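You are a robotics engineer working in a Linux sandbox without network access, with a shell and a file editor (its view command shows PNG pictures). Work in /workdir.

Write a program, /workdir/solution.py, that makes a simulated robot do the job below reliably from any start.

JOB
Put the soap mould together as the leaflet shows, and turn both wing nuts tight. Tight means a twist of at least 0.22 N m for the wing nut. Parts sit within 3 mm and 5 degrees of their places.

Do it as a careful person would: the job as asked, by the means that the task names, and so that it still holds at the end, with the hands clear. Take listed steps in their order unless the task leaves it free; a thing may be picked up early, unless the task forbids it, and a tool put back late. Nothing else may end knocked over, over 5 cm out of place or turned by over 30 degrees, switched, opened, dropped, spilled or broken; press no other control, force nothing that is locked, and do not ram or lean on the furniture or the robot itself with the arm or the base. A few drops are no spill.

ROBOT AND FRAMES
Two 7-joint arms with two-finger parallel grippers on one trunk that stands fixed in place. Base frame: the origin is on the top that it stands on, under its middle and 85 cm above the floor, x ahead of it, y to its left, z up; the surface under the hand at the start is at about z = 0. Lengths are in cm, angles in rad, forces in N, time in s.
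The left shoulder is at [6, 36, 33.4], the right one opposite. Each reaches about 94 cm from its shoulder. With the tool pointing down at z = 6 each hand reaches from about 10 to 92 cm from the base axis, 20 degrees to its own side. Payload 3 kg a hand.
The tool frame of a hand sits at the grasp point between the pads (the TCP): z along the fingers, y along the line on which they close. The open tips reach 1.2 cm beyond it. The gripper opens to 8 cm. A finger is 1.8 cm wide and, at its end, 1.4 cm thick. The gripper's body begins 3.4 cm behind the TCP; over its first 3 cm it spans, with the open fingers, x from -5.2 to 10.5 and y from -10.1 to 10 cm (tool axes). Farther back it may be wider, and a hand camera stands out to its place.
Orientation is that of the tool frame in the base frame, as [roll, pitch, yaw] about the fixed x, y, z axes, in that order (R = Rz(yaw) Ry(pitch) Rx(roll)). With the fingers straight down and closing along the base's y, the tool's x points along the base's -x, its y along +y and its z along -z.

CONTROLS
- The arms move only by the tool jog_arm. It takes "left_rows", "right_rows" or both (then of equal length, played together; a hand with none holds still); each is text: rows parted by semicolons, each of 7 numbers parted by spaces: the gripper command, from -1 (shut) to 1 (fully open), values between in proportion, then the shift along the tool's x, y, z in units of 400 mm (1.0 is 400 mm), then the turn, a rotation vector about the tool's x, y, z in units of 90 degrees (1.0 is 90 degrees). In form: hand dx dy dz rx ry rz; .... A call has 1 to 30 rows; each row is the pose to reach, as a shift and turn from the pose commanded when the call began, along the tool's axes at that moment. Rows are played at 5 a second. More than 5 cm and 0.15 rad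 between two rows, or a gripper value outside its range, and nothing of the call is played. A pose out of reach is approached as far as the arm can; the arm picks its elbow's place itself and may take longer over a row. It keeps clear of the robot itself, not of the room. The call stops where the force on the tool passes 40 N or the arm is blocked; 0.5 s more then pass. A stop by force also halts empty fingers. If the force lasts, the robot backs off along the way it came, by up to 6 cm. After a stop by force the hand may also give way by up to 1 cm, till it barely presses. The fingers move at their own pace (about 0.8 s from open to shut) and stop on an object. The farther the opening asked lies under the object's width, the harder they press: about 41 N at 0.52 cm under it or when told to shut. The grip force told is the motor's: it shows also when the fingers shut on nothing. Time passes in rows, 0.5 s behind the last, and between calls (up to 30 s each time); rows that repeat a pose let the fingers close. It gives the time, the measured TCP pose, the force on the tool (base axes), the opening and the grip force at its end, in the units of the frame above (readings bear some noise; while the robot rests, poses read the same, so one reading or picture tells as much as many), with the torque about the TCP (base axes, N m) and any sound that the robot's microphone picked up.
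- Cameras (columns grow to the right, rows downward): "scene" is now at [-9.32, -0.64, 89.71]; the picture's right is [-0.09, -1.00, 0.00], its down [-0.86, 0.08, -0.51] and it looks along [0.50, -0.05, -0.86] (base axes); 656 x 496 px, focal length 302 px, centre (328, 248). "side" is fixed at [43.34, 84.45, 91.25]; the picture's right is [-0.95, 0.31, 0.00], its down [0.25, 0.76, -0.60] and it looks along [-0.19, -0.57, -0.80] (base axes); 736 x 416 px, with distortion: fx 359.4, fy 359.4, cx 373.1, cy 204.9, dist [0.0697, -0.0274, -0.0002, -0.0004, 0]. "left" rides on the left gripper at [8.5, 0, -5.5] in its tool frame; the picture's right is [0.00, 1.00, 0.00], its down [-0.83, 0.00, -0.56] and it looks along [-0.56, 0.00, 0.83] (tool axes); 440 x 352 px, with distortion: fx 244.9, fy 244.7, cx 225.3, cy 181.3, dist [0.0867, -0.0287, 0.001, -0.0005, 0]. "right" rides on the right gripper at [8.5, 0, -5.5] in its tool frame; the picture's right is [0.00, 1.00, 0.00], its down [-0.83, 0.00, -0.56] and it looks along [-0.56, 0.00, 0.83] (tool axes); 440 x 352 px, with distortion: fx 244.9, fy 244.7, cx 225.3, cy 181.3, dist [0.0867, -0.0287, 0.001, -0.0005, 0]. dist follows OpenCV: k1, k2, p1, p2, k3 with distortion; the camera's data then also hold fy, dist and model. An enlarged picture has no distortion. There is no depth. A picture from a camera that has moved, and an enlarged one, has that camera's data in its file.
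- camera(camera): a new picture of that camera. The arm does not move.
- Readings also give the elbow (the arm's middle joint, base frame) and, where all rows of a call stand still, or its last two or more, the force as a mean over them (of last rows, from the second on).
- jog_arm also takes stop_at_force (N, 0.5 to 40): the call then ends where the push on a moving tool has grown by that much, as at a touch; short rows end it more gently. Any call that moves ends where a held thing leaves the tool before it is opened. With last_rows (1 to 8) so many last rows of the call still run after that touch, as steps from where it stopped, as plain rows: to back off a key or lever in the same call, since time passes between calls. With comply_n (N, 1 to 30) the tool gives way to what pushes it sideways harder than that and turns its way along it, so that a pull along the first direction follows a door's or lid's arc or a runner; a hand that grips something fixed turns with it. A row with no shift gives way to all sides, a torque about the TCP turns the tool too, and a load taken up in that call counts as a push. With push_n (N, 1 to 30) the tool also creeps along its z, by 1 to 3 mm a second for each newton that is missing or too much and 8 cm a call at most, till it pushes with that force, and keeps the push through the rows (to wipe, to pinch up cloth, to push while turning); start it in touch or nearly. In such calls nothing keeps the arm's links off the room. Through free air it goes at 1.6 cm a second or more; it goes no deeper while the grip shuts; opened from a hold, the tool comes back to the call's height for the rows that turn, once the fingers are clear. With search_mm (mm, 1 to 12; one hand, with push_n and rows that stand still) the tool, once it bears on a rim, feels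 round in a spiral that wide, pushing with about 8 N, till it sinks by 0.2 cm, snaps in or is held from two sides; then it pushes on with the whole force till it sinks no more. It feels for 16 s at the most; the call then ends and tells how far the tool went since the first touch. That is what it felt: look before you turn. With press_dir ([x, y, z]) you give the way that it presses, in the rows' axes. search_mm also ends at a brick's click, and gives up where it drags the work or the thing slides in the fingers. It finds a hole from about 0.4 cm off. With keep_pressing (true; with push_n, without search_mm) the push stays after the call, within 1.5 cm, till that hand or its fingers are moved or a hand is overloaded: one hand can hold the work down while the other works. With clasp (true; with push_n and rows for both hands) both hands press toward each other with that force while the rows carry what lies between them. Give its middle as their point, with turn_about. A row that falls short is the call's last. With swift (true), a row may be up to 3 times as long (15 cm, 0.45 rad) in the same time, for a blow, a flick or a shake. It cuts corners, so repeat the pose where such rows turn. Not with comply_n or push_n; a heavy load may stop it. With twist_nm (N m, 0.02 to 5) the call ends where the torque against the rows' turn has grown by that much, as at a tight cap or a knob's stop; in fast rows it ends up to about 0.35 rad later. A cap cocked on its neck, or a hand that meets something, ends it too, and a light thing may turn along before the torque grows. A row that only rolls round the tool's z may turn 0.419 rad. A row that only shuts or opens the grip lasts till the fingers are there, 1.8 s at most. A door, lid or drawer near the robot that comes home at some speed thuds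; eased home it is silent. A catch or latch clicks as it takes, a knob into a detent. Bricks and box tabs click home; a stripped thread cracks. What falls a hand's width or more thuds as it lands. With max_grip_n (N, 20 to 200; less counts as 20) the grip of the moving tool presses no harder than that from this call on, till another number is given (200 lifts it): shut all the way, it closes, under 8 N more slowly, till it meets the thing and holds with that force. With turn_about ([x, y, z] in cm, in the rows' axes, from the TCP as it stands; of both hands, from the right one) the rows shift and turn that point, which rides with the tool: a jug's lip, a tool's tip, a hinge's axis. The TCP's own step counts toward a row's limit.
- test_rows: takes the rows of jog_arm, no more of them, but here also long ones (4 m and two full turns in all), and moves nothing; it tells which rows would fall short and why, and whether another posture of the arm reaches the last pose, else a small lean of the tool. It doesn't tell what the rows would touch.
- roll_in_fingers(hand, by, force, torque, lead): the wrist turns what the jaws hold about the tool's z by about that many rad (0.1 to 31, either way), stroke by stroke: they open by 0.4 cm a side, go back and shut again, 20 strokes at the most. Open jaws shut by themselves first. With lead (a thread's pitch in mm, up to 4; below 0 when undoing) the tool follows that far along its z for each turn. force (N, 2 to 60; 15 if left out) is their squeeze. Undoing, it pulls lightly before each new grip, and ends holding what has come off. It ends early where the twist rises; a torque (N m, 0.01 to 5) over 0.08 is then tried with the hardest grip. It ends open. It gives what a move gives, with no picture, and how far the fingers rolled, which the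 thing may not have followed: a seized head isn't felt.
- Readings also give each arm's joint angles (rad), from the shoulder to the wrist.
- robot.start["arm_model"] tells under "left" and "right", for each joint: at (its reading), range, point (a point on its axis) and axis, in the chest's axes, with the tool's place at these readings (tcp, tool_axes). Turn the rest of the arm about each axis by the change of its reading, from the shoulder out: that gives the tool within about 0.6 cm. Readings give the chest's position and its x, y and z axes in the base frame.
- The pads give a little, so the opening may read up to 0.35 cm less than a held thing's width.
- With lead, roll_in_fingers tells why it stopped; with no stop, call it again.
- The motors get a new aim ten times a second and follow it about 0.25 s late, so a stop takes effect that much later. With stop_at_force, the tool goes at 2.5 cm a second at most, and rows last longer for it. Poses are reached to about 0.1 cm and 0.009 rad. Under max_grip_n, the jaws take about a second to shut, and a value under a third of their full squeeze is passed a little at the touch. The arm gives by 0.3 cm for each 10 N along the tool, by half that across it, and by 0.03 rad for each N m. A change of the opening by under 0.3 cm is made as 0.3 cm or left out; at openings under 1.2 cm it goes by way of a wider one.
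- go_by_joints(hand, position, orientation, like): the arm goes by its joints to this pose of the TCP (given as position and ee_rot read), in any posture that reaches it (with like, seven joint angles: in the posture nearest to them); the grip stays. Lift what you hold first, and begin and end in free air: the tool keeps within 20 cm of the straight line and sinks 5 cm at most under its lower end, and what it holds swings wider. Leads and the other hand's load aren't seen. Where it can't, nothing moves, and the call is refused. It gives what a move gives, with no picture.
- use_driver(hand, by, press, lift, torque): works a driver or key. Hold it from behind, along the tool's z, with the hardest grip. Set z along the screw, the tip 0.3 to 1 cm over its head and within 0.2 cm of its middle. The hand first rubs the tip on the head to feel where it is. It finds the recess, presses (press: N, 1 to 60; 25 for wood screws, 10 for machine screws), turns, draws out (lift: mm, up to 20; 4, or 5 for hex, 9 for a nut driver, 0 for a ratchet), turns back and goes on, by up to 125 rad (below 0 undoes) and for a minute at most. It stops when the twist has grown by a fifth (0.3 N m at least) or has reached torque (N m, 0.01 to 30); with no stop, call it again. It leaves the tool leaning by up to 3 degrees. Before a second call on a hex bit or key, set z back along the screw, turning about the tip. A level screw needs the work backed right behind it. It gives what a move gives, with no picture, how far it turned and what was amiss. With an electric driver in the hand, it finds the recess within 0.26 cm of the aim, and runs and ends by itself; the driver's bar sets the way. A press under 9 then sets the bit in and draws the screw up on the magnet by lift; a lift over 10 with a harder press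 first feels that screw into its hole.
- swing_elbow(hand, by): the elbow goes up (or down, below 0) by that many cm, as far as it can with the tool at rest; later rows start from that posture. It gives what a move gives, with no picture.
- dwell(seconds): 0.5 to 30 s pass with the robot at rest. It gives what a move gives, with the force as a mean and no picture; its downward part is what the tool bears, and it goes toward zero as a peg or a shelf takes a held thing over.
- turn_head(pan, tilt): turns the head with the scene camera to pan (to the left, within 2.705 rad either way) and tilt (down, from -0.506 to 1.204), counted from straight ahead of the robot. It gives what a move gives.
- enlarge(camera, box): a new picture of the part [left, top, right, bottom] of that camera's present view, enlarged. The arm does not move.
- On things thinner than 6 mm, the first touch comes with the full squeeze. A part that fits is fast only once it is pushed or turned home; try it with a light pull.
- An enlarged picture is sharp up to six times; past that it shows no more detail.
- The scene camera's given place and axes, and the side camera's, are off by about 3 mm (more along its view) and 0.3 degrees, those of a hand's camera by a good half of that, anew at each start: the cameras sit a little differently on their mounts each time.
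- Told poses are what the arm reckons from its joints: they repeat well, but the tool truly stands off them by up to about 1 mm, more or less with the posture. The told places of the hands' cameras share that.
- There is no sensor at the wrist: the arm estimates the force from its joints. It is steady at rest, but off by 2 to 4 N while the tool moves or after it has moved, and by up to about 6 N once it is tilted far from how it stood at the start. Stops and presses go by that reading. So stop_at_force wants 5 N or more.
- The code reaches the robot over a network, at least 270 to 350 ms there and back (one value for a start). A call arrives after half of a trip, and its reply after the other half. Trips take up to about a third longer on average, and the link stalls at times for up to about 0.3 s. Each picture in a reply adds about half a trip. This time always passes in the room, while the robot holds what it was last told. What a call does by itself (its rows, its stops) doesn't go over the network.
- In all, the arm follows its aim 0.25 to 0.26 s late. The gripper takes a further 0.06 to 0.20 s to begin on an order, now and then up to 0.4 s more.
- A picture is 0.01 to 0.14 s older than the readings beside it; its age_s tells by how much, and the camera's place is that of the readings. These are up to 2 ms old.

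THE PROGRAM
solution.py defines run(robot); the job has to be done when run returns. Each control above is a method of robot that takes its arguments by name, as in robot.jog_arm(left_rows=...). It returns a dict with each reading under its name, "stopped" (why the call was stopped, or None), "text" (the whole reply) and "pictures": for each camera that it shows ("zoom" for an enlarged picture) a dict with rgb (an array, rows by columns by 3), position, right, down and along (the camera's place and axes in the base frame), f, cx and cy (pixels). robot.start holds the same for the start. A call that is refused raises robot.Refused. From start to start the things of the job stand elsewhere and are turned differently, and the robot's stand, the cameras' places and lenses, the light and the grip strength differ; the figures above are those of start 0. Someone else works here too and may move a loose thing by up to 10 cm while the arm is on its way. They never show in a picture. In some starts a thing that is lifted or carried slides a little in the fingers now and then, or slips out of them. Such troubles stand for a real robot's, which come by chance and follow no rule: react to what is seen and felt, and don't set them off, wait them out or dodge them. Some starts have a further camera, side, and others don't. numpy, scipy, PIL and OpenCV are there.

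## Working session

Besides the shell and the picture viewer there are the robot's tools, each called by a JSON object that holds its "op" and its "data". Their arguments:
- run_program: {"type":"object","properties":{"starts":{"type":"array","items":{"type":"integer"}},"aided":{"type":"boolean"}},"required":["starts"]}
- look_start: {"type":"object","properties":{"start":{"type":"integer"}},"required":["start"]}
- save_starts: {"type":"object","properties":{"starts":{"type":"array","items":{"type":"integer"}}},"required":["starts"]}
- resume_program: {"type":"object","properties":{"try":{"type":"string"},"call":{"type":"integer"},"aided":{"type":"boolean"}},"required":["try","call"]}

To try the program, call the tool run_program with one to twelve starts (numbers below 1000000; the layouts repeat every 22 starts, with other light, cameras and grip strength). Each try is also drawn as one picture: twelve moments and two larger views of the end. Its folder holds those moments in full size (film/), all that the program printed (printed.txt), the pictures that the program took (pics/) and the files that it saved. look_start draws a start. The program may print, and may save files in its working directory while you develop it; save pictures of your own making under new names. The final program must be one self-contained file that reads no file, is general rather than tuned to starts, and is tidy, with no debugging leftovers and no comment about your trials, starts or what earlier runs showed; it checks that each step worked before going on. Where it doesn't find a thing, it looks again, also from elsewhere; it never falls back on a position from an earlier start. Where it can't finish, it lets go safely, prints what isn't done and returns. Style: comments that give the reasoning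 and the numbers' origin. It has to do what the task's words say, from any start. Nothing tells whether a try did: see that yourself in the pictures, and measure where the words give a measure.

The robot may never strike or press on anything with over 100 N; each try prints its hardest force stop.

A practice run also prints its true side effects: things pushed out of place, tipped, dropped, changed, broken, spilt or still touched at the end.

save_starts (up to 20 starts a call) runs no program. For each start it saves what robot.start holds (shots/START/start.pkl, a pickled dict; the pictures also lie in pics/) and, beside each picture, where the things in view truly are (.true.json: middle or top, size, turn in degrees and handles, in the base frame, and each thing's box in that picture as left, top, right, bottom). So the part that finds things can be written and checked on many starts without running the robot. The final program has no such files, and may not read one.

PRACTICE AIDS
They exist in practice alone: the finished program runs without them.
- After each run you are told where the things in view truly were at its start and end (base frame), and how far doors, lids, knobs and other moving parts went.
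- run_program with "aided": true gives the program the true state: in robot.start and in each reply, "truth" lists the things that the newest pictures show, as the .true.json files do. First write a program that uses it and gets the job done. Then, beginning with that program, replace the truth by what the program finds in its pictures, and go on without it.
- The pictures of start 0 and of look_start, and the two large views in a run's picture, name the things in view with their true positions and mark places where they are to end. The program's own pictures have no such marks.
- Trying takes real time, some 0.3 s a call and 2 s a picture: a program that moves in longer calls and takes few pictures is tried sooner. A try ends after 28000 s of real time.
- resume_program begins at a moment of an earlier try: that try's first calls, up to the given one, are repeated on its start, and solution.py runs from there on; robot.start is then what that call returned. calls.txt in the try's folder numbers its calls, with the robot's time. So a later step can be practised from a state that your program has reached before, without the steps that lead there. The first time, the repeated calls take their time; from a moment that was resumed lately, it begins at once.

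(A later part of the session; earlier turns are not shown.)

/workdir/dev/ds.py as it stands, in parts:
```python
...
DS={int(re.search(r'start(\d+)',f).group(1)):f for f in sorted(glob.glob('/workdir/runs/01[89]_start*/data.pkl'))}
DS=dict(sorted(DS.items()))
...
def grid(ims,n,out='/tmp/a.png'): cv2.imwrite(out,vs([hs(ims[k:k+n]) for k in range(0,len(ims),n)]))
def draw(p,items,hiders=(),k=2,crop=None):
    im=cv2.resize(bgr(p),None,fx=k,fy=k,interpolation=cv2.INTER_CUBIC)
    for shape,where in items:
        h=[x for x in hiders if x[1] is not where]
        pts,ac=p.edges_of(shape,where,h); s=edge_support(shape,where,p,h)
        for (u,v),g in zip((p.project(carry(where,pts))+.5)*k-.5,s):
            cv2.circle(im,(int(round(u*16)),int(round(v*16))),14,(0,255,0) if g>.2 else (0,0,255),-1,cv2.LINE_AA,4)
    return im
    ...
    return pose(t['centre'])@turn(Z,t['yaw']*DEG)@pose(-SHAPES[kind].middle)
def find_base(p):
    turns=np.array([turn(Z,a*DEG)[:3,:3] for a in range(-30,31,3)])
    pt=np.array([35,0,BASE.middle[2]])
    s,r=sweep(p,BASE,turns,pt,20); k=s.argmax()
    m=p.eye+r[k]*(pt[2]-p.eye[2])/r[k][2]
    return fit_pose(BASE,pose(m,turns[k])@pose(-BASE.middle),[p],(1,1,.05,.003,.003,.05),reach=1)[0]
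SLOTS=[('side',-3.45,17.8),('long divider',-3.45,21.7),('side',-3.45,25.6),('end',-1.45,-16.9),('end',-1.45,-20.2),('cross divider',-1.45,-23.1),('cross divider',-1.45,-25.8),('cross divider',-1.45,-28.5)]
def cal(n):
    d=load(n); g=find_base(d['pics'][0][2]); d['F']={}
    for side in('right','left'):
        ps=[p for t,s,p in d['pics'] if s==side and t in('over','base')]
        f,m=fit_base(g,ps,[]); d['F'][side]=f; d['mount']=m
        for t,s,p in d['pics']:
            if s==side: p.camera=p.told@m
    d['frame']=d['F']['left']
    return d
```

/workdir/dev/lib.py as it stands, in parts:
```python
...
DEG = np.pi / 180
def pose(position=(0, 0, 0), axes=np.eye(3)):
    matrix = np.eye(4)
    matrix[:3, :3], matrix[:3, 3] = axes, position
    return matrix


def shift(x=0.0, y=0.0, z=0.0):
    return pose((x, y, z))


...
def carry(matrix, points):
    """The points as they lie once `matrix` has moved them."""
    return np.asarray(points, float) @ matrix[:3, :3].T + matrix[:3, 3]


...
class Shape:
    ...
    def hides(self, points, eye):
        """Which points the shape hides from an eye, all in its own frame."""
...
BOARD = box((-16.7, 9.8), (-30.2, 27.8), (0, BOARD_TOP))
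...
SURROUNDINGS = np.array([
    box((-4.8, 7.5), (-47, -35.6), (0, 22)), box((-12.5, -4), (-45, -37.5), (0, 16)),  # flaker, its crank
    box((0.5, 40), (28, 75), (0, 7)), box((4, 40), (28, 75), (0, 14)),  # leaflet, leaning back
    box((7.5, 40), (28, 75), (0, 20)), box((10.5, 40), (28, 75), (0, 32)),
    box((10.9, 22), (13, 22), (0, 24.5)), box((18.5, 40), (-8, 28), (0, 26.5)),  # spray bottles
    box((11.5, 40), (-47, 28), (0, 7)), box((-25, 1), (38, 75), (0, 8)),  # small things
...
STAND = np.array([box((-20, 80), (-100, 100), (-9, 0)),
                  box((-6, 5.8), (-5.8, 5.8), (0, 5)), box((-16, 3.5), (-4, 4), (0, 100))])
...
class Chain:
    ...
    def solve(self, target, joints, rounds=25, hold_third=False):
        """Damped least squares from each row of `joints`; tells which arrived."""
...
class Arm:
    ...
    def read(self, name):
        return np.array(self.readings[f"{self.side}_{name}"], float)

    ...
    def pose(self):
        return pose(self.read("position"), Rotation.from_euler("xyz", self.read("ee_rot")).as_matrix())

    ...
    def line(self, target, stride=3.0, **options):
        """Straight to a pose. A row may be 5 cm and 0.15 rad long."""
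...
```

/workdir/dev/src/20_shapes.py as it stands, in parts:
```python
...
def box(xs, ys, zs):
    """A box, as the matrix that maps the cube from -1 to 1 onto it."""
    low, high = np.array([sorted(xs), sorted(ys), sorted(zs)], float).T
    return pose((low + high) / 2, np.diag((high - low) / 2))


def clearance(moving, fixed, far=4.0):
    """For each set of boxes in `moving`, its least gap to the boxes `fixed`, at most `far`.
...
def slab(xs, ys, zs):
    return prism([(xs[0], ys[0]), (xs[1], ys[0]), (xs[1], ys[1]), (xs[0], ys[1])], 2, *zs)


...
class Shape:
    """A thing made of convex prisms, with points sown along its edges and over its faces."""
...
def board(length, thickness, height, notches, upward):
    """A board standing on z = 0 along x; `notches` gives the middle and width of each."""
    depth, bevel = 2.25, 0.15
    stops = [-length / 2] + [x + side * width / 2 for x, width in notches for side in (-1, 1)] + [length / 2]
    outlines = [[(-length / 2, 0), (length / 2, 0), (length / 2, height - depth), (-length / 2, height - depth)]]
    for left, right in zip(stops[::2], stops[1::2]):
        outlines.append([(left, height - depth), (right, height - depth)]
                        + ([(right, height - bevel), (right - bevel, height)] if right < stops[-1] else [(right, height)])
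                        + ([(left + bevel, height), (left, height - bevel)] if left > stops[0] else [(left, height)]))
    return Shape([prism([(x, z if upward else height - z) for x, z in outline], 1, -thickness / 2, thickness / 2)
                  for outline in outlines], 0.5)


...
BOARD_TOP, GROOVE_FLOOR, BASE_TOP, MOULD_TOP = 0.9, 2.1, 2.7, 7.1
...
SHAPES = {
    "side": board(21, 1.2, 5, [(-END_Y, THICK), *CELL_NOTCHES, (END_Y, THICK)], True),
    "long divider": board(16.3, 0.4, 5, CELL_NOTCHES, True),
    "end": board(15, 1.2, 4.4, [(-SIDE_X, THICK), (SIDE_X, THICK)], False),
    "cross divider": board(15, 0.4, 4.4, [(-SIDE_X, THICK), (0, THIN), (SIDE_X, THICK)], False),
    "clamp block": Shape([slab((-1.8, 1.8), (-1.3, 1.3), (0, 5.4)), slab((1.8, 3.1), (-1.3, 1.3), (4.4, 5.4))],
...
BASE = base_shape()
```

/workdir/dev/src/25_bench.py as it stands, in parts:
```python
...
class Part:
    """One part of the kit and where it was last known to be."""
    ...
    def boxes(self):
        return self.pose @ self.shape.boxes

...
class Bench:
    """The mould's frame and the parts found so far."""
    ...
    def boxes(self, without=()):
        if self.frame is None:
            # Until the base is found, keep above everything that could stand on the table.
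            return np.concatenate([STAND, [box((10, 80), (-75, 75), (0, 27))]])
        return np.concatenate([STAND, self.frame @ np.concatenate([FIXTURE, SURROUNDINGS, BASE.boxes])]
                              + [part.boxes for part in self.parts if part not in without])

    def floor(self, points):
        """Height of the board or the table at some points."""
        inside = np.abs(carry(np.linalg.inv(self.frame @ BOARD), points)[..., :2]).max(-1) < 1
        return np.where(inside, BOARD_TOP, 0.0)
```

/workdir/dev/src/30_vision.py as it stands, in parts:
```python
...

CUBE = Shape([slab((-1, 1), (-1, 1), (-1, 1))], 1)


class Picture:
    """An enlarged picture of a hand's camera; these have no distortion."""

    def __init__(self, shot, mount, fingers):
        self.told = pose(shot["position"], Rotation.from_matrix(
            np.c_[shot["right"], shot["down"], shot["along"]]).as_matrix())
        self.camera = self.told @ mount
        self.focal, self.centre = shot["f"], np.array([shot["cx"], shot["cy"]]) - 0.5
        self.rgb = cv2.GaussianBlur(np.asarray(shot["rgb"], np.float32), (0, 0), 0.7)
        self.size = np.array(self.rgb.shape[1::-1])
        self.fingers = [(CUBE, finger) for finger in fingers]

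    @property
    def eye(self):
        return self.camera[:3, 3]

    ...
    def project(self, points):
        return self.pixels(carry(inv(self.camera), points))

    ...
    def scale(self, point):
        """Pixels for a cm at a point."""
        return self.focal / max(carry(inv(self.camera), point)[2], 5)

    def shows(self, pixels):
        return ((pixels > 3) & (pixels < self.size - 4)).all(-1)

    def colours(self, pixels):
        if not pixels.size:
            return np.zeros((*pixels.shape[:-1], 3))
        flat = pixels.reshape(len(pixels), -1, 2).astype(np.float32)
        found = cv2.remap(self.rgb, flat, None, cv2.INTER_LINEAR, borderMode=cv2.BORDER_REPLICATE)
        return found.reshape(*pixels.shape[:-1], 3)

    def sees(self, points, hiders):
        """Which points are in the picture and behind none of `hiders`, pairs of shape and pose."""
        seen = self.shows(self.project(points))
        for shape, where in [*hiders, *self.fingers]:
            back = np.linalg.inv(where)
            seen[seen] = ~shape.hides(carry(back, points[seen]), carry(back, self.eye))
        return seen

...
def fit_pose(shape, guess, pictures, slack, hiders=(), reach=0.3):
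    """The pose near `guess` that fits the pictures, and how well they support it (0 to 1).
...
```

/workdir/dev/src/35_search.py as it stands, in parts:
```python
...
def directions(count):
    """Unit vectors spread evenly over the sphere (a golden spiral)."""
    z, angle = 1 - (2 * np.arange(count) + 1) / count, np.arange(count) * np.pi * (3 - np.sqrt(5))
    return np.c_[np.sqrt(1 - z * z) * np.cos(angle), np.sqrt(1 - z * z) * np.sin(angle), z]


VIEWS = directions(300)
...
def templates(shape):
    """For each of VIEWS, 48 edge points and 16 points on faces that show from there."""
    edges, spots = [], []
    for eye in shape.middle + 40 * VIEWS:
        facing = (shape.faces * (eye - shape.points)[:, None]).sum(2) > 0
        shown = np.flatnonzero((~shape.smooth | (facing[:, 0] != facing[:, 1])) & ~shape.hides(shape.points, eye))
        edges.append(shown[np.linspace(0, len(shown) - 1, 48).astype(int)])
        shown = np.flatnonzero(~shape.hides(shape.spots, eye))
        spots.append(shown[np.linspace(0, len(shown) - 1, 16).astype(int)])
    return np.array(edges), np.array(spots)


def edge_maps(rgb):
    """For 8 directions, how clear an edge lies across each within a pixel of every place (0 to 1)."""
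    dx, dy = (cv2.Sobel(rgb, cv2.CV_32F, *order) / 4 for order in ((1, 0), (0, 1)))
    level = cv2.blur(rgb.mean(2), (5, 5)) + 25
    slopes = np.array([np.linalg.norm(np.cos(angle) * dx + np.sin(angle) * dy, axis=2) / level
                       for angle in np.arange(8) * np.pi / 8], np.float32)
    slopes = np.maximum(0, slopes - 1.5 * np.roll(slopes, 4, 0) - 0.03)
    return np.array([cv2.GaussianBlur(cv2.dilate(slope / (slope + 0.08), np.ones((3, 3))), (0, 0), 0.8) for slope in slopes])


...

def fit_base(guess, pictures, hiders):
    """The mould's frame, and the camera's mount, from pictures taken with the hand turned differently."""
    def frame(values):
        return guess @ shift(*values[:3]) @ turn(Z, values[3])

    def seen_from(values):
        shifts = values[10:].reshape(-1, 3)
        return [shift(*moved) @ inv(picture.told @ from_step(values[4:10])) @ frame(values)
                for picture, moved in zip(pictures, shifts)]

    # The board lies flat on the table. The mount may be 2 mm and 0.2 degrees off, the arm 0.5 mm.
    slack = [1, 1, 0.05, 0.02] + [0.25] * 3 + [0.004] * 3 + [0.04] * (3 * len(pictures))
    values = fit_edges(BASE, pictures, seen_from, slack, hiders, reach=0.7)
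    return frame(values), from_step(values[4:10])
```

View /tmp/a.png

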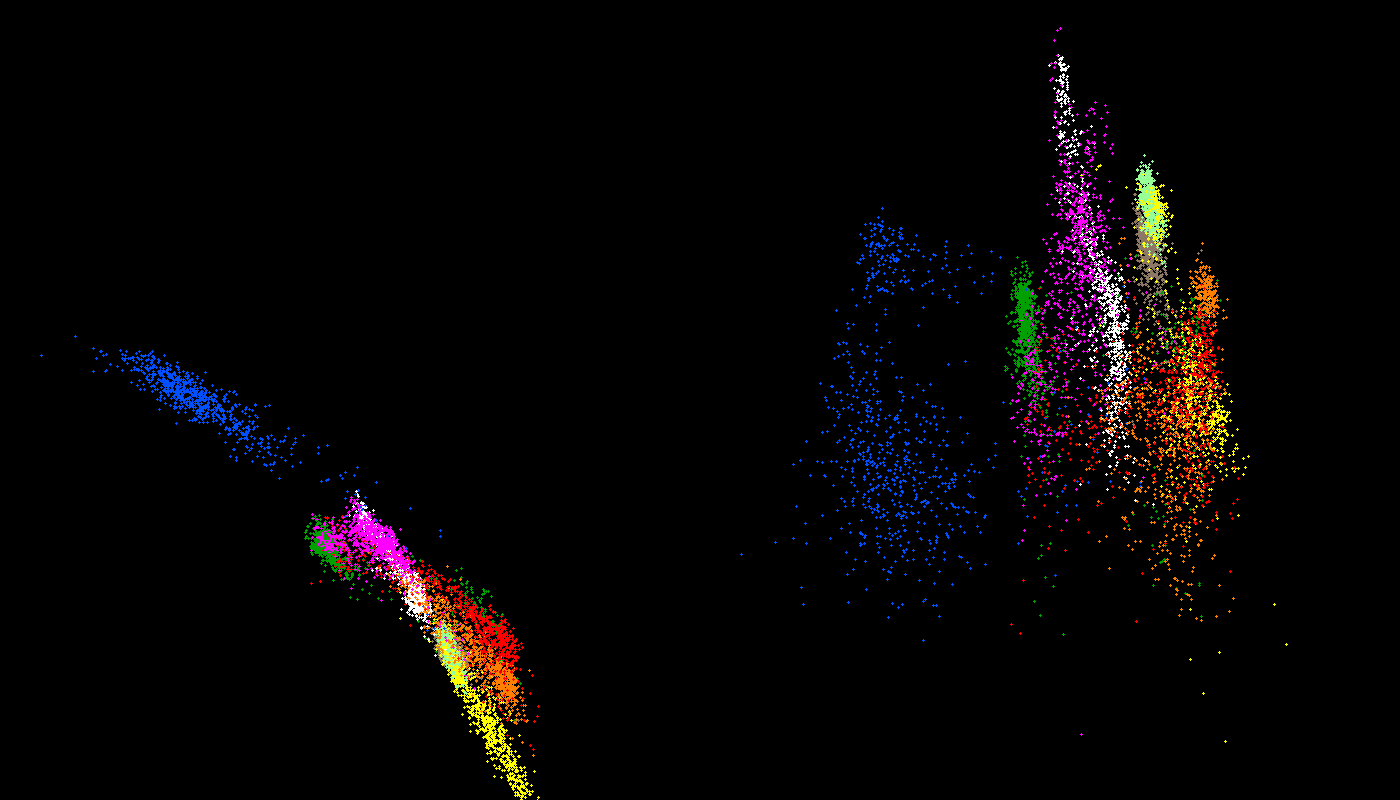

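```bash
cd /workdir && sed -i 's/depth, bevel = 2.25, 0.15/depth, bevel = 2.25, 0.2/' dev/src/20_shapes.py && python - <<'E'
s=open('/workdir/dev/src/30_vision.py').read()
s=s.replace('''CUBE = Shape([slab((-1, 1), (-1, 1), (-1, 1))], 1)
''','''CUBE = Shape([slab((-1, 1), (-1, 1), (-1, 1))], 1)
# Hue is told as log(red / green) and log(blue / green), less those of the base's wood, which takes
# out the camera's cast. For each kind: its hue in light, in shade, and the spread about that line.
HUES = {"side": ((0, 0), (0.17, -0.33), 0.04), "long divider": ((-0.22, 0.33), (-0.07, 0.11), 0.04),
        "end": ((0.13, -0.02), (0.16, -0.14), 0.04), "cross divider": ((-0.8, 0.72), (-0.5, 0.53), 0.1),
        "clamp block": ((0.09, 0.1), (0.16, 0), 0.04), "wing nut": ((-0.24, 0.32), (-0.12, 0.22), 0.035)}


def hue(rgb):
    logs = np.log(rgb + 3)
    return logs[..., ::2] - logs[..., 1:2]
''')
s=s.replace("def __init__(self, shot, mount, fingers):","def __init__(self, shot, mount, fingers, wood=None):")
s=s.replace('''        self.fingers = [(CUBE, finger) for finger in fingers]
''','''        self.fingers = [(CUBE, finger) for finger in fingers]
        self.wood = wood
''')
s=s.replace('''    def sees(self, points, hiders):''','''    def likeness(self, kind, rgb):
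        """How much some colours are like those of a kind of part (0 to 1)."""
        lit, shaded, spread_ = map(np.array, HUES[kind])
        off, way = hue(rgb) - self.wood - lit, shaded - lit
        off -= np.clip(off @ way / (way @ way), 0, 1)[..., None] * way
        return np.exp(-0.5 * (off ** 2).sum(-1) / spread_ ** 2)

    def sees(self, points, hiders):''')
open('/workdir/dev/src/30_vision.py','w').write(s)

s=open('/workdir/dev/src/35_search.py').read()
a=s.index('def edge_maps(')
s=s[:a]+'''class Sweep:
    """A picture made ready for sliding one shape over it."""

    def __init__(self, picture, shape, point, likeness, reach):
        self.picture, self.shape = picture, shape
        # Coarse enough to forgive the steps between turns: 50 px for a nut, 115 for a side.
        self.shrink = min(1, (30 / shape.size + 4) / picture.scale(point))
        rgb, likeness = (cv2.resize(each, None, fx=self.shrink, fy=self.shrink, interpolation=cv2.INTER_AREA)
                         for each in (picture.rgb, likeness))
        # For 8 directions, how clear an edge lies across each within a pixel of every place.
        dx, dy = (cv2.Sobel(rgb, cv2.CV_32F, *order) / 4 for order in ((1, 0), (0, 1)))
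        slopes = np.array([np.linalg.norm(np.cos(angle) * dx + np.sin(angle) * dy, axis=2)
                           for angle in np.arange(8) * np.pi / 8]) / (cv2.blur(rgb.mean(2), (5, 5)) + 25)
        slopes = np.maximum(0, slopes - 1.5 * np.roll(slopes, 4, 0) - 0.03)
        layers = [cv2.GaussianBlur(cv2.dilate(slope / (slope + 0.08), np.ones((3, 3))), (0, 0), 0.8) for slope in slopes]
        self.half = int(reach * self.shrink * picture.scale(point)) + 1
        self.width = 2 * self.half + 1
        layers = np.pad((255 * np.array(layers + [likeness])).astype(np.uint8), [(0, 0)] + [(self.width,) * 2] * 2)
        self.windows = np.lib.stride_tricks.sliding_window_view(layers, (self.width,) * 2, (1, 2))

    def slide(self, turns, point):
        """For each turn, the best score within reach of a point, and the ray to the shape's middle there."""
        picture, shape = self.picture, self.shape

        def pixels(points):
            return (picture.project(point + (points - shape.middle) @ turns.transpose(0, 2, 1)) + 0.5) * self.shrink - 0.5

        def means(layers, places):
            corners = places.round().astype(int) + self.width - self.half
            columns, rows = np.clip(corners, 0, np.array(self.windows.shape[2:0:-1]) - 1).T
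            return sum(self.windows[index].astype(np.uint16) for index in zip(layers.T, rows, columns)) / (255 * len(rows))

        edges, spots = (each[((picture.eye - point) @ turns @ VIEWS.T).argmax(1)] for each in templates(shape))
        places = pixels(shape.points[edges])
        along = pixels(shape.points[edges] + 0.01 * shape.ways[edges]) - places
        outline = means((np.arctan2(along[..., 1], along[..., 0]) * 8 / np.pi + 4).round().astype(int) % 8, places)
        colour = means(np.full(spots.shape, 8), pixels(shape.spots[spots]))
        scores = (outline * (0.3 + 0.7 * np.sqrt(colour))).reshape(len(turns), -1)
        moves = np.c_[np.divmod(scores.argmax(1), self.width)][:, ::-1] - self.half
        return scores.max(1), picture.rays(picture.project(point) + moves / self.shrink)


def turns_of(kind, ups):
    """The ways for a part to lie with one of `ups`, in its own frame, upward.

    The yaws lie so close that none of its points is over 0.4 cm off the nearest.
    """
    if kind != "clamp block":
        ups = ups[ups[:, 1] >= 0]  # the others look the same after half a turn
    count = 72 if SHAPES[kind].size > 10 else 24
    level = Rotation.from_euler("zy", np.c_[-np.arctan2(ups[:, 1], ups[:, 0]), -np.arccos(ups[:, 2])]).as_matrix()
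    yaws = Rotation.from_euler("z", np.arange(count)[:, None] * 2 * np.pi / count).as_matrix()
    return (yaws[:, None] @ level).reshape(-1, 3, 3)


def likely_turns(kind, resting):
    """The turns in which a part rests on a level top, or else those in which it may lean as well."""
    ups = np.r_[np.eye(3), -np.eye(3)] if resting else np.r_[np.eye(3), -np.eye(3), directions(200)]
    return turns_of(kind, ups[np.abs(ups[:, 0]) < 0.4] if SHAPES[kind].size > 10 else ups)


def sightings(kind, picture, bench):
    """Scores and poses where a wide picture may show a part that is not yet known, the best first."""
    shape, turns = SHAPES[kind], likely_turns(kind, resting=True)
    likeness = picture.likeness(kind, picture.rgb)
    for part in bench.parts:
        if part.kind == kind:
            cv2.fillConvexPoly(likeness, cv2.convexHull(np.int32(picture.project(carry(part.pose, shape.corners)))), 0)
    sweep = Sweep(picture, shape, np.array([30, 0, 2]), likeness, 3.5)
    known = np.concatenate([bench.frame @ BASE.boxes[:1]] + [part.boxes for part in bench.parts if part.seat is not None])
    found = []
    for x, y in itertools.product(np.arange(6, 60, 6), np.arange(-54, 55, 6)):
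        # A part may lie on the table or on what stands of the mould.
        below = known[clearance(known[:, None], box((x - 3, x + 3), (y - 3, y + 3), (0, 9))[None]) < 0]
        for height in {2.0, *(np.round(each[2, 3] + np.abs(each[2, :3]).sum() + 0.7) for each in below)}:
            point = np.array([x, y, height])
            if picture.shows(picture.project(point)):
                scores, rays = sweep.slide(turns, point)
                ray = rays[scores.argmax()]
                middle = picture.eye + ray * (height - picture.eye[2]) / ray[2]
                found.append((scores.max(), pose(middle, turns[scores.argmax()]) @ pose(-shape.middle), middle))
    found.sort(key=lambda each: -each[0])
    return [(score, where) for k, (score, where, middle) in enumerate(found)
            if all(np.linalg.norm((middle - better)[:2]) > 2.5 for _, _, better in found[:k])]


def colour_support(kind, where, pictures, hiders):
    """How much the faces of a part that would show there have its colour (0 to 1)."""
    spots = carry(where, SHAPES[kind].spots)
    likeness = np.concatenate([picture.likeness(kind, picture.colours(picture.project(
        spots[picture.sees(spots, [(SHAPES[kind], where), *hiders])]))) for picture in pictures])
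    return likeness.sum() / max(len(likeness), 5)


def recognise(kind, pictures, point, bench):
    """The pose near a point that best fits close pictures from different sides, and how well."""
    shape, turns, hiders = SHAPES[kind], likely_turns(kind, resting=False), bench.hiders()
    scores, rays = map(np.array, zip(*[
        Sweep(picture, shape, point, picture.likeness(kind, picture.rgb), 2.5).slide(turns, point) for picture in pictures]))
    # The middle lies where the rays of the pictures come nearest to each other.
    square = np.eye(3) - rays[..., :, None] * rays[..., None, :]
    eyes = np.array([picture.eye for picture in pictures])[:, None, :, None]
    middles = np.linalg.solve(square.sum(0) + 0.01 * np.eye(3), (square @ eyes).sum(0) + 0.01 * point[:, None])
    sunk = -((shape.corners - shape.middle) @ turns[:, 2].T).min(0) - middles[:, 2, 0]
    score = scores.mean(0) - 0.1 * (np.linalg.norm(square @ (middles - eyes), axis=(2, 3)).max(0) + np.maximum(0, sunk))
    fits = []
    for _ in range(8):
        best = score.argmax()
        guess = pose(middles[best, :, 0], turns[best]) @ pose(-shape.middle)
        where, support = fit_pose(shape, guess, pictures, [0.4] * 3 + [0.1] * 3, hiders, reach=0.5)
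        fits.append((where, support * min(1, 0.5 + 2 * colour_support(kind, where, pictures, hiders))))
        score[(turns * turns[best]).sum((1, 2)) > 1 + 2 * np.cos(12 * DEG)] = -1
    return max(fits, key=lambda fit: fit[1])


'''+s[s.index('def fit_base('):]
s=s.replace('''def fit_base(''','''def find_base(picture):
    """The mould's frame as one picture from high above tells it, and how well that fits."""
    turns = Rotation.from_euler("z", np.arange(-45, 46, 3)[:, None] * DEG).as_matrix()
    point = picture.eye * (1, 1, 0) + BASE.middle
    scores, rays = Sweep(picture, BASE, point, np.ones(picture.rgb.shape[:2]), 22).slide(turns, point)
    ray = rays[scores.argmax()]
    guess = pose(picture.eye + ray * (point - picture.eye)[2] / ray[2], turns[scores.argmax()]) @ pose(-BASE.middle)
    return fit_pose(BASE, guess, [picture], (1, 1, 0.05, 0.001, 0.001, 0.05), reach=1)


def wood_hue(picture, frame):
    """The hue of the base's top, between its grooves."""
    spots = list(itertools.product((-7.2, -3, 3, 7.2), range(-10, 11, 2), [BASE_TOP]))
    return np.median(hue(picture.colours(picture.project(carry(frame, spots)))), 0)


def fit_base(''')
open('/workdir/dev/src/35_search.py','w').write(s)

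s=open('/workdir/dev/src/25_bench.py').read()
s=s.replace('''    def floor(self''','''    def hiders(self, without=()):
        return [(BASE, self.frame)] + [(part.shape, part.pose) for part in self.parts if part not in without]

    def floor(self''')
open('/workdir/dev/src/25_bench.py','w').write(s)

s=open('/workdir/dev/ds.py').read()
a=s.index('def find_base(p)'); b=s.index('SLOTS=')
s=s[:a]+s[b:]
s=s.replace("g=find_base(d['pics'][0][2])","g=find_base(d['pics'][0][2])[0]")
s=s.replace("            if s==side: p.camera=p.told@m","            if s==side: p.camera=p.told@m; p.wood=wood_hue(ps[0],f)")
s+='''def mosaic(d):
    """stitch the dataset's tiles over the upscaled overview"""
    shots=[x[2] for x in d['data'] if x[0] in('over','tile') and x[1]=='left']
    o=shots[0]; H,W=o['rgb'].shape[:2]; can=np.zeros((2*H,2*W,3),np.uint8)
    for t in shots:
        k=2*o['f']/t['f']; M=np.array([[k,0,2*o['cx']-.5-k*(t['cx']-.5)],[0,k,2*o['cy']-.5-k*(t['cy']-.5)]])
        cv2.warpAffine(np.ascontiguousarray(t['rgb']),M,(2*W,2*H),can,cv2.INTER_LINEAR,cv2.BORDER_TRANSPARENT)
    p0=d['pics'][0][2]
    p=Picture(dict(o,rgb=can,f=2*o['f'],cx=2*o['cx'],cy=2*o['cy']),np.eye(4),[f for _,f in p0.fingers],p0.wood); p.camera=p0.camera
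    return p
def bench_of(d):
    b=Bench(); b.frame=F=d['frame']
    b.parts=[Part(k,F@shift(x,y,1.2)) for k,x,y in SLOTS if any(kk==k and np.linalg.norm(np.array(t['centre'][:2])-F[:2,3]-(x,y))<1 for kk,t in d['parts'])]
    return b
'''
open('/workdir/dev/ds.py','w').write(s)
E
cat > /tmp/v7.py <<'E'
from ds import *
for n in DS:
    d=cal(n); p=mosaic(d); b=bench_of(d); t0=time.time(); line=[]
    for kind in SHAPES:
        sg=sightings(kind,p,b)[:4]
        line.append(kind[:5]+' '+' '.join(f"{s:.2f}"+('*' if any(k==kind and np.linalg.norm((carry(w,SHAPES[k].middle)-t['centre'])[:2])<1.5 for k,t in d['parts']) else '') for s,w in sg))
    print(n,len(b.parts),' | '.join(line),round(time.time()-t0))
E
dev/py /tmp/v7.py
```

```text
0 8 side 0.79 0.78 0.64 0.62 | long  0.67 0.61 0.56 0.54 | end 0.50 0.47 0.46 0.38 | cross 0.41* 0.35 0.31* 0.28 | clamp 0.58* 0.53* 0.44 0.34 | wing  0.73* 0.65* 0.44 0.42 11
1 7 side 0.82 0.81 0.80 0.65 | long  0.63 0.58 0.57 0.57 | end 0.59 0.53* 0.50 0.41 | cross 0.34 0.32* 0.29 0.28 | clamp 0.52* 0.48* 0.44 0.32 | wing  0.70* 0.63* 0.46 0.46 10
2 8 side 0.84 0.69 0.65 0.57 | long  0.64 0.64 0.61 0.61 | end 0.63 0.62 0.43 0.42 | cross 0.37* 0.36 0.33 0.32 | clamp 0.57* 0.53* 0.45 0.42 | wing  0.77* 0.63* 0.48 0.44 10
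3 8 side 0.80 0.78 0.65 0.65 | long  0.60 0.60 0.59 0.59 | end 0.54 0.45 0.44 0.43 | cross 0.36* 0.31 0.31* 0.30 | clamp 0.55* 0.49* 0.43 0.37 | wing  0.68* 0.63* 0.42 0.42 10
5 8 side 0.85 0.73 0.66 0.53 | long  0.67 0.63 0.61 0.59 | end 0.57 0.50 0.38 0.38 | cross 0.41* 0.29 0.27 0.27 | clamp 0.57* 0.51* 0.37 0.31 | wing  0.66* 0.53* 0.47 0.41 9
6 8 side 0.82 0.79 0.67 0.64 | long  0.67 0.62 0.62 0.59 | end 0.48 0.44 0.39 0.35 | cross 0.36* 0.34 0.30* 0.29 | clamp 0.52* 0.49 0.41 0.41 | wing  0.76* 0.56* 0.46 0.44 10
7 7 side 0.83 0.83 0.81 0.68 | long  0.58 0.54 0.54 0.53 | end 0.55 0.53* 0.52 0.39 | cross 0.36 0.32 0.31* 0.29* | clamp 0.48* 0.45* 0.33 0.30 | wing  0.71* 0.69* 0.45 0.43 10
9 7 side 0.83 0.83 0.69 0.64 | long  0.68 0.65 0.60 0.57 | end 0.66* 0.52 0.49 0.48 | cross 0.30* 0.29 0.28 0.28* | clamp 0.64* 0.54* 0.33 0.33 | wing  0.69* 0.65* 0.47 0.44 10
12 7 side 0.69 0.67 0.62 0.62 | long  0.61 0.60 0.56 0.52 | end 0.52* 0.47 0.42 0.40 | cross 0.33* 0.31 0.28 0.27 | clamp 0.64* 0.54* 0.33 0.30 | wing  0.70* 0.63* 0.47 0.45 10
13 7 side 0.82 0.75 0.64 0.53 | long  0.73 0.57 0.57 0.54 | end 0.63* 0.59 0.59 0.42 | cross 0.31 0.31 0.30 0.30 | clamp 0.50* 0.44* 0.38 0.36 | wing  0.69* 0.62* 0.52 0.50 10
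15 8 side 0.69 0.67 0.66 0.62 | long  0.64 0.61 0.60 0.58 | end 0.44 0.43 0.39 0.39 | cross 0.39* 0.34 0.34* 0.33 | clamp 0.64* 0.52* 0.37 0.36 | wing  0.74* 0.54* 0.46 0.45 10
16 8 side 0.70 0.67 0.67 0.67 | long  0.66 0.62 0.60 0.59 | end 0.47 0.45 0.42 0.40 | cross 0.36* 0.34 0.31 0.28 | clamp 0.61* 0.59* 0.37 0.36 | wing  0.58* 0.57* 0.43 0.43 10
18 7 side 0.83 0.80 0.66 0.66 | long  0.72 0.66 0.63 0.63 | end 0.67* 0.52 0.40 0.40 | cross 0.42* 0.33 0.29 0.28 | clamp 0.62* 0.57* 0.41 0.36 | wing  0.77* 0.70* 0.45 0.44 10
```

```bash
cd /workdir && python - <<'E'
s=open('/workdir/dev/src/35_search.py').read()
s=s.replace('''    """For each of VIEWS, 48 edge points and 16 points on faces that show from there."""
    edges, spots = [], []
''','''    """For each of VIEWS, points that show from there: 24 on edges that run lengthwise,
    24 on the other edges and 16 on faces."""
    def some(which, count):
        return np.flatnonzero(which)[np.linspace(0, which.sum() - 1, count).astype(int)]

    edges, spots = [], []
''')
s=s.replace('''        shown = np.flatnonzero((~shape.smooth | (facing[:, 0] != facing[:, 1])) & ~shape.hides(shape.points, eye))
        edges.append(shown[np.linspace(0, len(shown) - 1, 48).astype(int)])
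        shown = np.flatnonzero(~shape.hides(shape.spots, eye))
        spots.append(shown[np.linspace(0, len(shown) - 1, 16).astype(int)])
''','''        shown = (~shape.smooth | (facing[:, 0] != facing[:, 1])) & ~shape.hides(shape.points, eye)
        lengthwise = np.abs(shape.ways[:, 0]) > 0.8
        edges.append(np.r_[some(shown & lengthwise, 24), some(shown & ~lengthwise, 24)])
        spots.append(some(~shape.hides(shape.spots, eye), 16))
''')
s=s.replace('''        outline = means((np.arctan2(along[..., 1], along[..., 0]) * 8 / np.pi + 4).round().astype(int) % 8, places)
''','''        layers = (np.arctan2(along[..., 1], along[..., 0]) * 8 / np.pi + 4).round().astype(int) % 8
        # Long straight lines are everywhere: the ends and notches have to show as well.
        outline = np.sqrt(means(layers[:, :24], places[:, :24]) * means(layers[:, 24:], places[:, 24:]))
''')
s=s.replace('''    found.sort(key=lambda each: -each[0])
    return [(score, where) for k, (score, where, middle) in enumerate(found)
            if all(np.linalg.norm((middle - better)[:2]) > 2.5 for _, _, better in found[:k])]
''','''    found.sort(key=lambda each: -each[0])
    taken = np.concatenate([bench.frame @ SURROUNDINGS, STAND[1:]])
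    guesses = [where for k, (_, where, middle) in enumerate(found)
               if all(np.linalg.norm((middle - better)[:2]) > 2 for _, _, better in found[:k])
               and clearance(where @ shape.boxes, taken) > -1]
    return sorted((verify(kind, where, [picture], bench.hiders()) for where in guesses[:12]), key=lambda fit: -fit[1])
''')
s=s.replace('''def recognise(''','''def verify(kind, guess, pictures, hiders):
    """Fits a part to the pictures from a rough guess; tells how well its edges and colour agree."""
    where, support = fit_pose(SHAPES[kind], guess, pictures, [0.4] * 3 + [0.1] * 3, hiders, reach=0.5)
    return where, support * min(1, 0.4 + 2 * colour_support(kind, where, pictures, hiders))


def recognise(''')
s=s.replace('''        where, support = fit_pose(shape, guess, pictures, [0.4] * 3 + [0.1] * 3, hiders, reach=0.5)
        fits.append((where, support * min(1, 0.5 + 2 * colour_support(kind, where, pictures, hiders))))
''','''        fits.append(verify(kind, guess, pictures, hiders))
''')
s=s.replace('"""Scores and poses where','"""Poses and scores where')
open('/workdir/dev/src/35_search.py','w').write(s)
E
cat > /tmp/v7.py <<'E'
from ds import *
ims=[]
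for n in (0,1,7,9,12,13,18):
    d=cal(n); p=mosaic(d); b=bench_of(d); t0=time.time(); line=[]; items=[]
    for kind in SHAPES:
        sg=sightings(kind,p,b)[:4]; items+=[(SHAPES[kind],w) for w,s in sg[:2]]
        line.append(kind[:5]+' '+' '.join(f"{s:.2f}"+('*' if any(k==kind and np.linalg.norm((carry(w,SHAPES[k].middle)-t['centre'])[:2])<1.5 for k,t in d['parts']) else '') for w,s in sg))
    print(n,len(b.parts),' | '.join(line),round(time.time()-t0))
    if n in(1,13): ims.append(draw(p,items,k=1))
grid(ims,2)
E
dev/py /tmp/v7.py
```

```text
0 8 side 0.76 0.75 0.64 0.60 | long  0.46 0.45 0.36 0.36 | end 0.51 0.35 0.34 0.31 | cross 0.66* 0.44 0.36 0.30 | clamp 0.62* 0.60* 0.53 0.35 | wing  0.77* 0.76* 0.62 0.54 12
1 7 side 0.79 0.71 0.71 0.60 | long  0.55 0.42 0.38 0.32 | end 0.60* 0.46 0.45 0.41 | cross 0.50* 0.34 0.25 0.16 | clamp 0.66* 0.58* 0.28 0.25 | wing  0.75* 0.65* 0.64 0.49 12
7 7 side 0.79 0.75 0.72 0.64 | long  0.47 0.47 0.43 0.40* | end 0.64* 0.40 0.38 0.38 | cross 0.85* 0.43* 0.30 0.15 | clamp 0.55* 0.50* 0.28 0.24 | wing  0.79* 0.71 0.68* 0.63 11
9 7 side 0.79 0.69 0.56 0.55 | long  0.84 0.58 0.37 0.33 | end 0.71* 0.44 0.39 0.38 | cross 0.79* 0.30 0.24 0.18 | clamp 0.64* 0.58* 0.29 0.26 | wing  0.90 0.63* 0.61 0.59* 11
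12 7 side 0.74 0.68 0.47 0.45 | long  0.51 0.43 0.37 0.30 | end 0.63* 0.62 0.37 0.32 | cross 0.70* 0.36 0.25 0.20 | clamp 0.67* 0.63* 0.34 0.28 | wing  0.89 0.69* 0.63* 0.56 12
13 7 side 0.77 0.62 0.61 0.56 | long  0.66 0.56* 0.48 0.46 | end 0.64* 0.48 0.41 0.31 | cross 0.76* 0.52* 0.25 0.22 | clamp 0.53* 0.42* 0.34 0.28 | wing  0.70* 0.60* 0.50 0.49 11
18 7 side 0.80 0.80 0.64 0.64 | long  0.51 0.50 0.42 0.35 | end 0.58* 0.39 0.38 0.36 | cross 0.69* 0.41 0.39 0.34* | clamp 0.67* 0.67* 0.29 0.26 | wing  0.74 0.71* 0.66* 0.51 12
```

View /tmp/a.png

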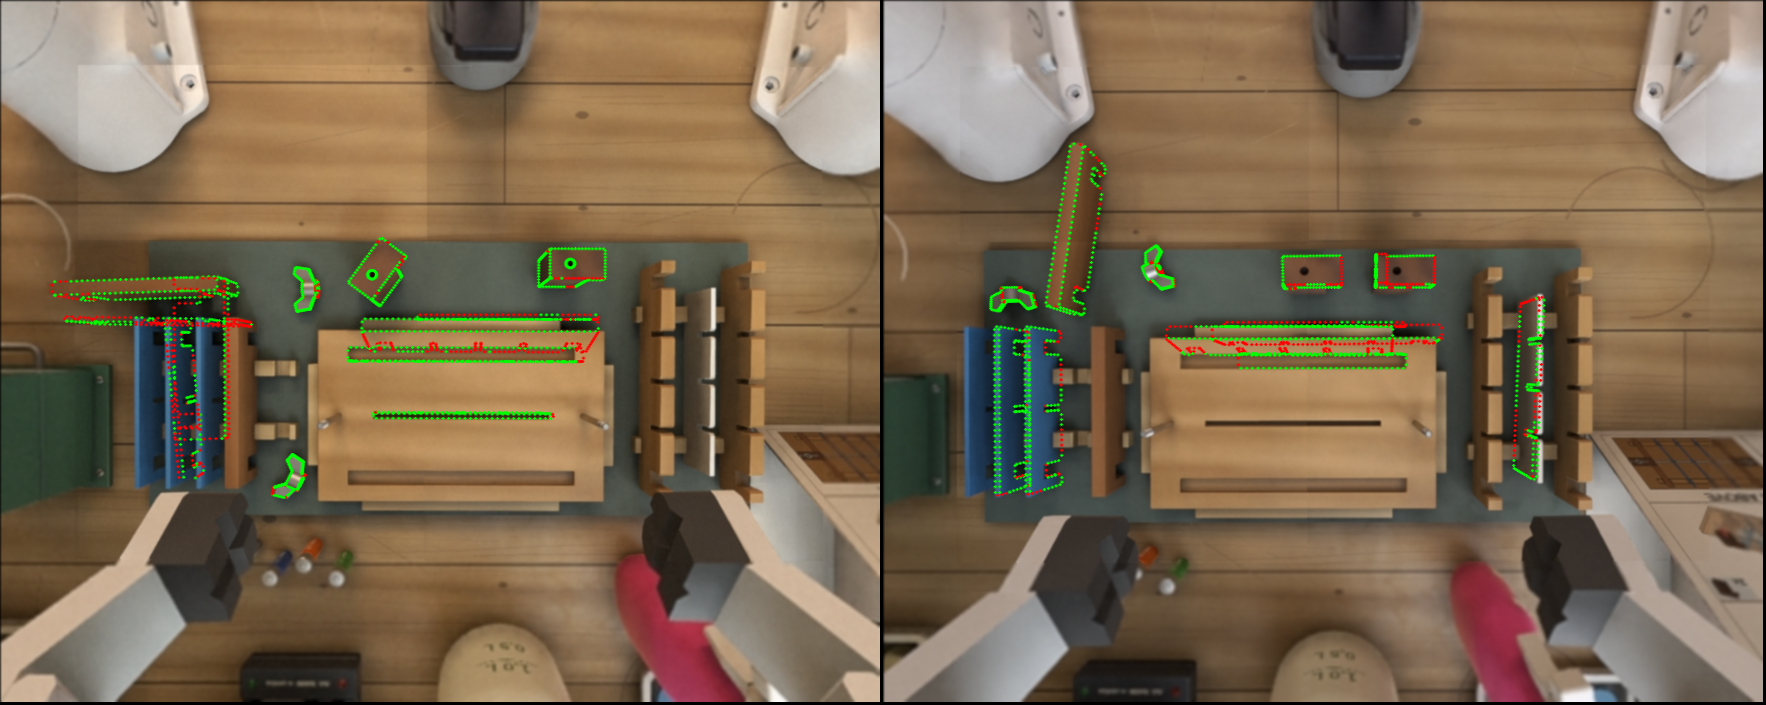

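```bash
cd /workdir && python - <<'E'
s=open('/workdir/dev/src/35_search.py').read()
a=s.index('def sightings('); b=s.index('def colour_support(')
s=s[:a]+'''def sightings(kind, picture, bench):
    """Poses in which a wide picture may show a part that is not yet known, and their scores, the best first."""
    shape, turns = SHAPES[kind], likely_turns(kind, resting=True)
    rises = -((shape.corners - shape.middle) @ turns[:, 2].T).min(0)
    sweep = Sweep(picture, kind, np.array([30, 0, 2]), 3.5, bench)
    tops = np.concatenate([bench.frame @ [BOARD, BASE.boxes[0]]]
                          + [part.boxes for part in bench.parts if part.seat is not None])
    solids = np.concatenate([STAND, bench.frame @ SURROUNDINGS, tops] + [part.boxes for part in bench.parts])
    found = []
    for x, y in itertools.product(np.arange(6, 60, 6), np.arange(-54, 55, 6)):
        # It may lie on the table, on the board or on what stands of the mould.
        below = tops[clearance(tops[:, None], box((x - 3, x + 3), (y - 3, y + 3), (0, 9))[None]) < 0]
        for floor in {0, *np.round(below[:, 2, 3] + np.abs(below[:, 2, :3]).sum(1), 1)}:
            point = np.array([x, y, floor + 1.2])
            if picture.shows(picture.project(point)):
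                scores, rays = sweep.slide(turns, point)
                best = scores.argmax()
                middle = picture.eye + rays[best] * (floor + rises[best] - picture.eye[2]) / rays[best, 2]
                where = pose(middle, turns[best]) @ pose(-shape.middle)
                if clearance(where @ shape.boxes, solids) > -1:
                    found.append((scores[best], where, middle))
    found.sort(key=lambda each: -each[0])
    found = [(score, where) for k, (score, where, middle) in enumerate(found)
             if all(np.linalg.norm((middle - better)[:2]) > 2 for _, _, better in found[:k])]
    fits = [(score, *verify(kind, where, [picture], bench.hiders())) for score, where in found[:10]]
    return sorted(((where, np.sqrt(score * support)) for score, where, support in fits), key=lambda fit: -fit[1])


'''+s[b:]
s=s.replace('''    def __init__(self, picture, shape, point, likeness, reach):
        self.picture, self.shape = picture, shape
''','''    def __init__(self, picture, kind, point, reach, bench):
        self.picture, self.shape = picture, SHAPES.get(kind, BASE)
        likeness = picture.likeness(kind, picture.rgb) if kind in HUES else np.ones(picture.rgb.shape[:2])
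        # Parts that are known already account for the edges and colours where they show.
        unknown = np.ones(picture.rgb.shape[:2], np.float32)
        for each in itertools.chain(*(part.boxes for part in bench.parts)):
            cv2.fillConvexPoly(unknown, cv2.convexHull(np.int32(picture.project(carry(each, CUBE.corners)))), 0.2)
''')
s=s.replace("(30 / shape.size + 4) / picture.scale(point))","(30 / self.shape.size + 4) / picture.scale(point))")
s=s.replace('''        rgb, likeness = (cv2.resize(each, None, fx=self.shrink, fy=self.shrink, interpolation=cv2.INTER_AREA)
                         for each in (picture.rgb, likeness))''','''        rgb, likeness, unknown = (cv2.resize(each, None, fx=self.shrink, fy=self.shrink, interpolation=cv2.INTER_AREA)
                                  for each in (picture.rgb, likeness, unknown))''')
s=s.replace("layers = np.pad((255 * np.array(layers + [likeness])).astype(np.uint8), [(0, 0)] + [(self.width,) * 2] * 2)","layers = np.uint8(255 * np.array(layers + [likeness]) * cv2.erode(unknown, np.ones((3, 3))))\n        layers = np.pad(layers, [(0, 0)] + [(self.width,) * 2] * 2)")
s=s.replace('''    scores, rays = map(np.array, zip(*[
        Sweep(picture, shape, point, picture.likeness(kind, picture.rgb), 2.5).slide(turns, point) for picture in pictures]))''','''    scores, rays = map(np.array, zip(*[Sweep(picture, kind, point, 2.5, bench).slide(turns, point) for picture in pictures]))''')
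s=s.replace('Sweep(picture, BASE, point, np.ones(picture.rgb.shape[:2]), 22)','Sweep(picture, "base", point, 22, Bench())')
s=s.replace("for each in itertools.chain(*(part.boxes for part in bench.parts)):\n            cv2.fillConvexPoly(unknown, cv2.convexHull(np.int32(picture.project(carry(each, CUBE.corners)))), 0.2)","for each in itertools.chain(*(part.boxes for part in bench.parts)):\n            corners = picture.project(carry(each, CUBE.corners))\n            cv2.fillConvexPoly(unknown, cv2.convexHull(np.int32(corners.round())), 0.2)")
open('/workdir/dev/src/35_search.py','w').write(s)
E
dev/py /tmp/v7.py
cat > /tmp/v3.py <<'E'
from ds import *
rng=np.random.default_rng(0)
for n in DS:
    d=cal(n); b=bench_of(d)
    groups={}
    for t,s,p in d['pics']:
        if t[0]=='part': groups.setdefault((t[1],tuple(t[2])),[]).append(p)
    out=[]
    for (kind,m),ps in groups.items():
        tr=min([t for k,t in d['parts'] if k==kind],key=lambda t:np.linalg.norm(np.array(t['centre'])-m))
        w,q=recognise(kind,ps,np.array(m)+rng.uniform(-.8,.8,3),b)
        sh=SHAPES[kind]
        out.append(f"{kind[:4]} {q:.2f} {np.linalg.norm((carry(w,sh.middle)-tr['centre'])[:2]):.2f} t{round(np.arccos(w[2,2])/DEG)}/{tr['tilt']} w{recognise('wing nut' if kind!='wing nut' else 'clamp block',ps,np.array(m),b)[1]:.2f}")
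    print(n,' | '.join(out))
E
dev/py /tmp/v3.py
```

```text
0 8 side 0.67 0.56 0.56 0.55 | long  0.43 0.40 0.40 0.36 | end 0.43 0.37 0.33 0.32 | cross 0.31 0.24 0.22 0.21 | clamp 0.60* 0.56* 0.34 0.34 | wing  0.76* 0.69* 0.37 0.33 15
1 7 side 0.74 0.71 0.60 0.58 | long  0.54 0.48 0.43 0.42 | end 0.55* 0.47 0.44 0.38 | cross 0.27 0.21 0.21 0.18 | clamp 0.59* 0.53* 0.31 0.30 | wing  0.73* 0.65* 0.39 0.34 15
7 7 side 0.73 0.64 0.62 0.62 | long  0.48 0.47 0.47 0.38 | end 0.57* 0.48 0.42 0.36 | cross 0.28 0.21 0.20 0.20 | clamp 0.51* 0.48* 0.33 0.28 | wing  0.74* 0.70* 0.44 0.34 15
9 7 side 0.62 0.62 0.57 0.53 | long  0.75 0.44 0.42 0.39 | end 0.64* 0.48 0.41 0.38 | cross 0.27 0.27 0.23 0.22 | clamp 0.62* 0.56* 0.27 0.25 | wing  0.66* 0.64* 0.34 0.34 14
12 7 side 0.58 0.52 0.50 0.48 | long  0.53 0.40 0.38 0.35 | end 0.53* 0.43 0.41 0.36 | cross 0.32 0.26 0.26 0.18 | clamp 0.65* 0.57* 0.42 0.37 | wing  0.72* 0.67* 0.35 0.31 14
13 7 side 0.74 0.54 0.44 0.42 | long  0.72 0.53 0.49 0.43 | end 0.63* 0.48 0.40 0.35 | cross 0.27 0.23 0.21 0.21 | clamp 0.49* 0.44* 0.30 0.24 | wing  0.71* 0.62* 0.31 0.26 15
18 7 side 0.81 0.62 0.62 0.60 | long  0.59 0.54 0.51 0.42 | end 0.59* 0.47 0.37 0.32 | cross 0.28 0.26 0.23 0.21 | clamp 0.68* 0.63* 0.31 0.28 | wing  0.74* 0.69* 0.41 0.40 15
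0 wing 0.65 0.09 t89/90 w0.09 | wing 0.65 0.13 t90/90 w0.17
1 end 0.69 0.08 t0/0 w0.16 | clam 0.76 0.07 t0/0 w0.26 | wing 0.65 0.08 t88/90 w0.12 | wing 0.68 0.09 t88/90 w0.10
2 clam 0.70 0.08 t0/0 w0.12 | wing 0.74 0.12 t89/90 w0.10 | wing 0.63 0.15 t90/90 w0.15
3 clam 0.75 0.09 t90/90 w0.13 | clam 0.76 0.08 t0/0 w0.18 | wing 0.77 0.16 t88/90 w0.13 | wing 0.78 0.15 t90/90 w0.18
5 wing 0.64 0.12 t90/89 w0.15 | wing 0.65 0.08 t88/90 w0.13
6 clam 0.66 0.20 t90/90 w0.17 | wing 0.68 0.22 t87/89 w0.37 | wing 0.69 0.19 t90/90 w0.08
7 end 0.73 0.09 t1/0 w0.17 | clam 0.72 0.15 t89/90 w0.13 | wing 0.68 0.12 t0/0 w0.12 | wing 0.66 0.22 t86/90 w0.08
9 end 0.76 0.07 t2/2 w0.19 | wing 0.76 0.08 t81/80 w0.14 | wing 0.69 0.01 t88/90 w0.11
12 end 0.77 0.09 t0/0 w0.15 | wing 0.75 0.08 t89/90 w0.16 | wing 0.68 0.06 t90/90 w0.12
13 end 0.64 0.18 t7/6 w0.15 | wing 0.62 0.09 t91/90 w0.11 | wing 0.66 0.20 t91/90 w0.07
15 clam 0.78 0.10 t0/0 w0.21 | wing 0.73 0.13 t89/90 w0.08 | wing 0.71 0.28 t86/87 w0.13
16 wing 0.71 0.31 t80/79 w0.12
18 end 0.71 0.20 t90/90 w0.14 | clam 0.72 0.25 t0/0 w0.20 | wing 0.74 0.20 t1/0 w0.07 | wing 0.69 0.13 t1/0 w0.10
```

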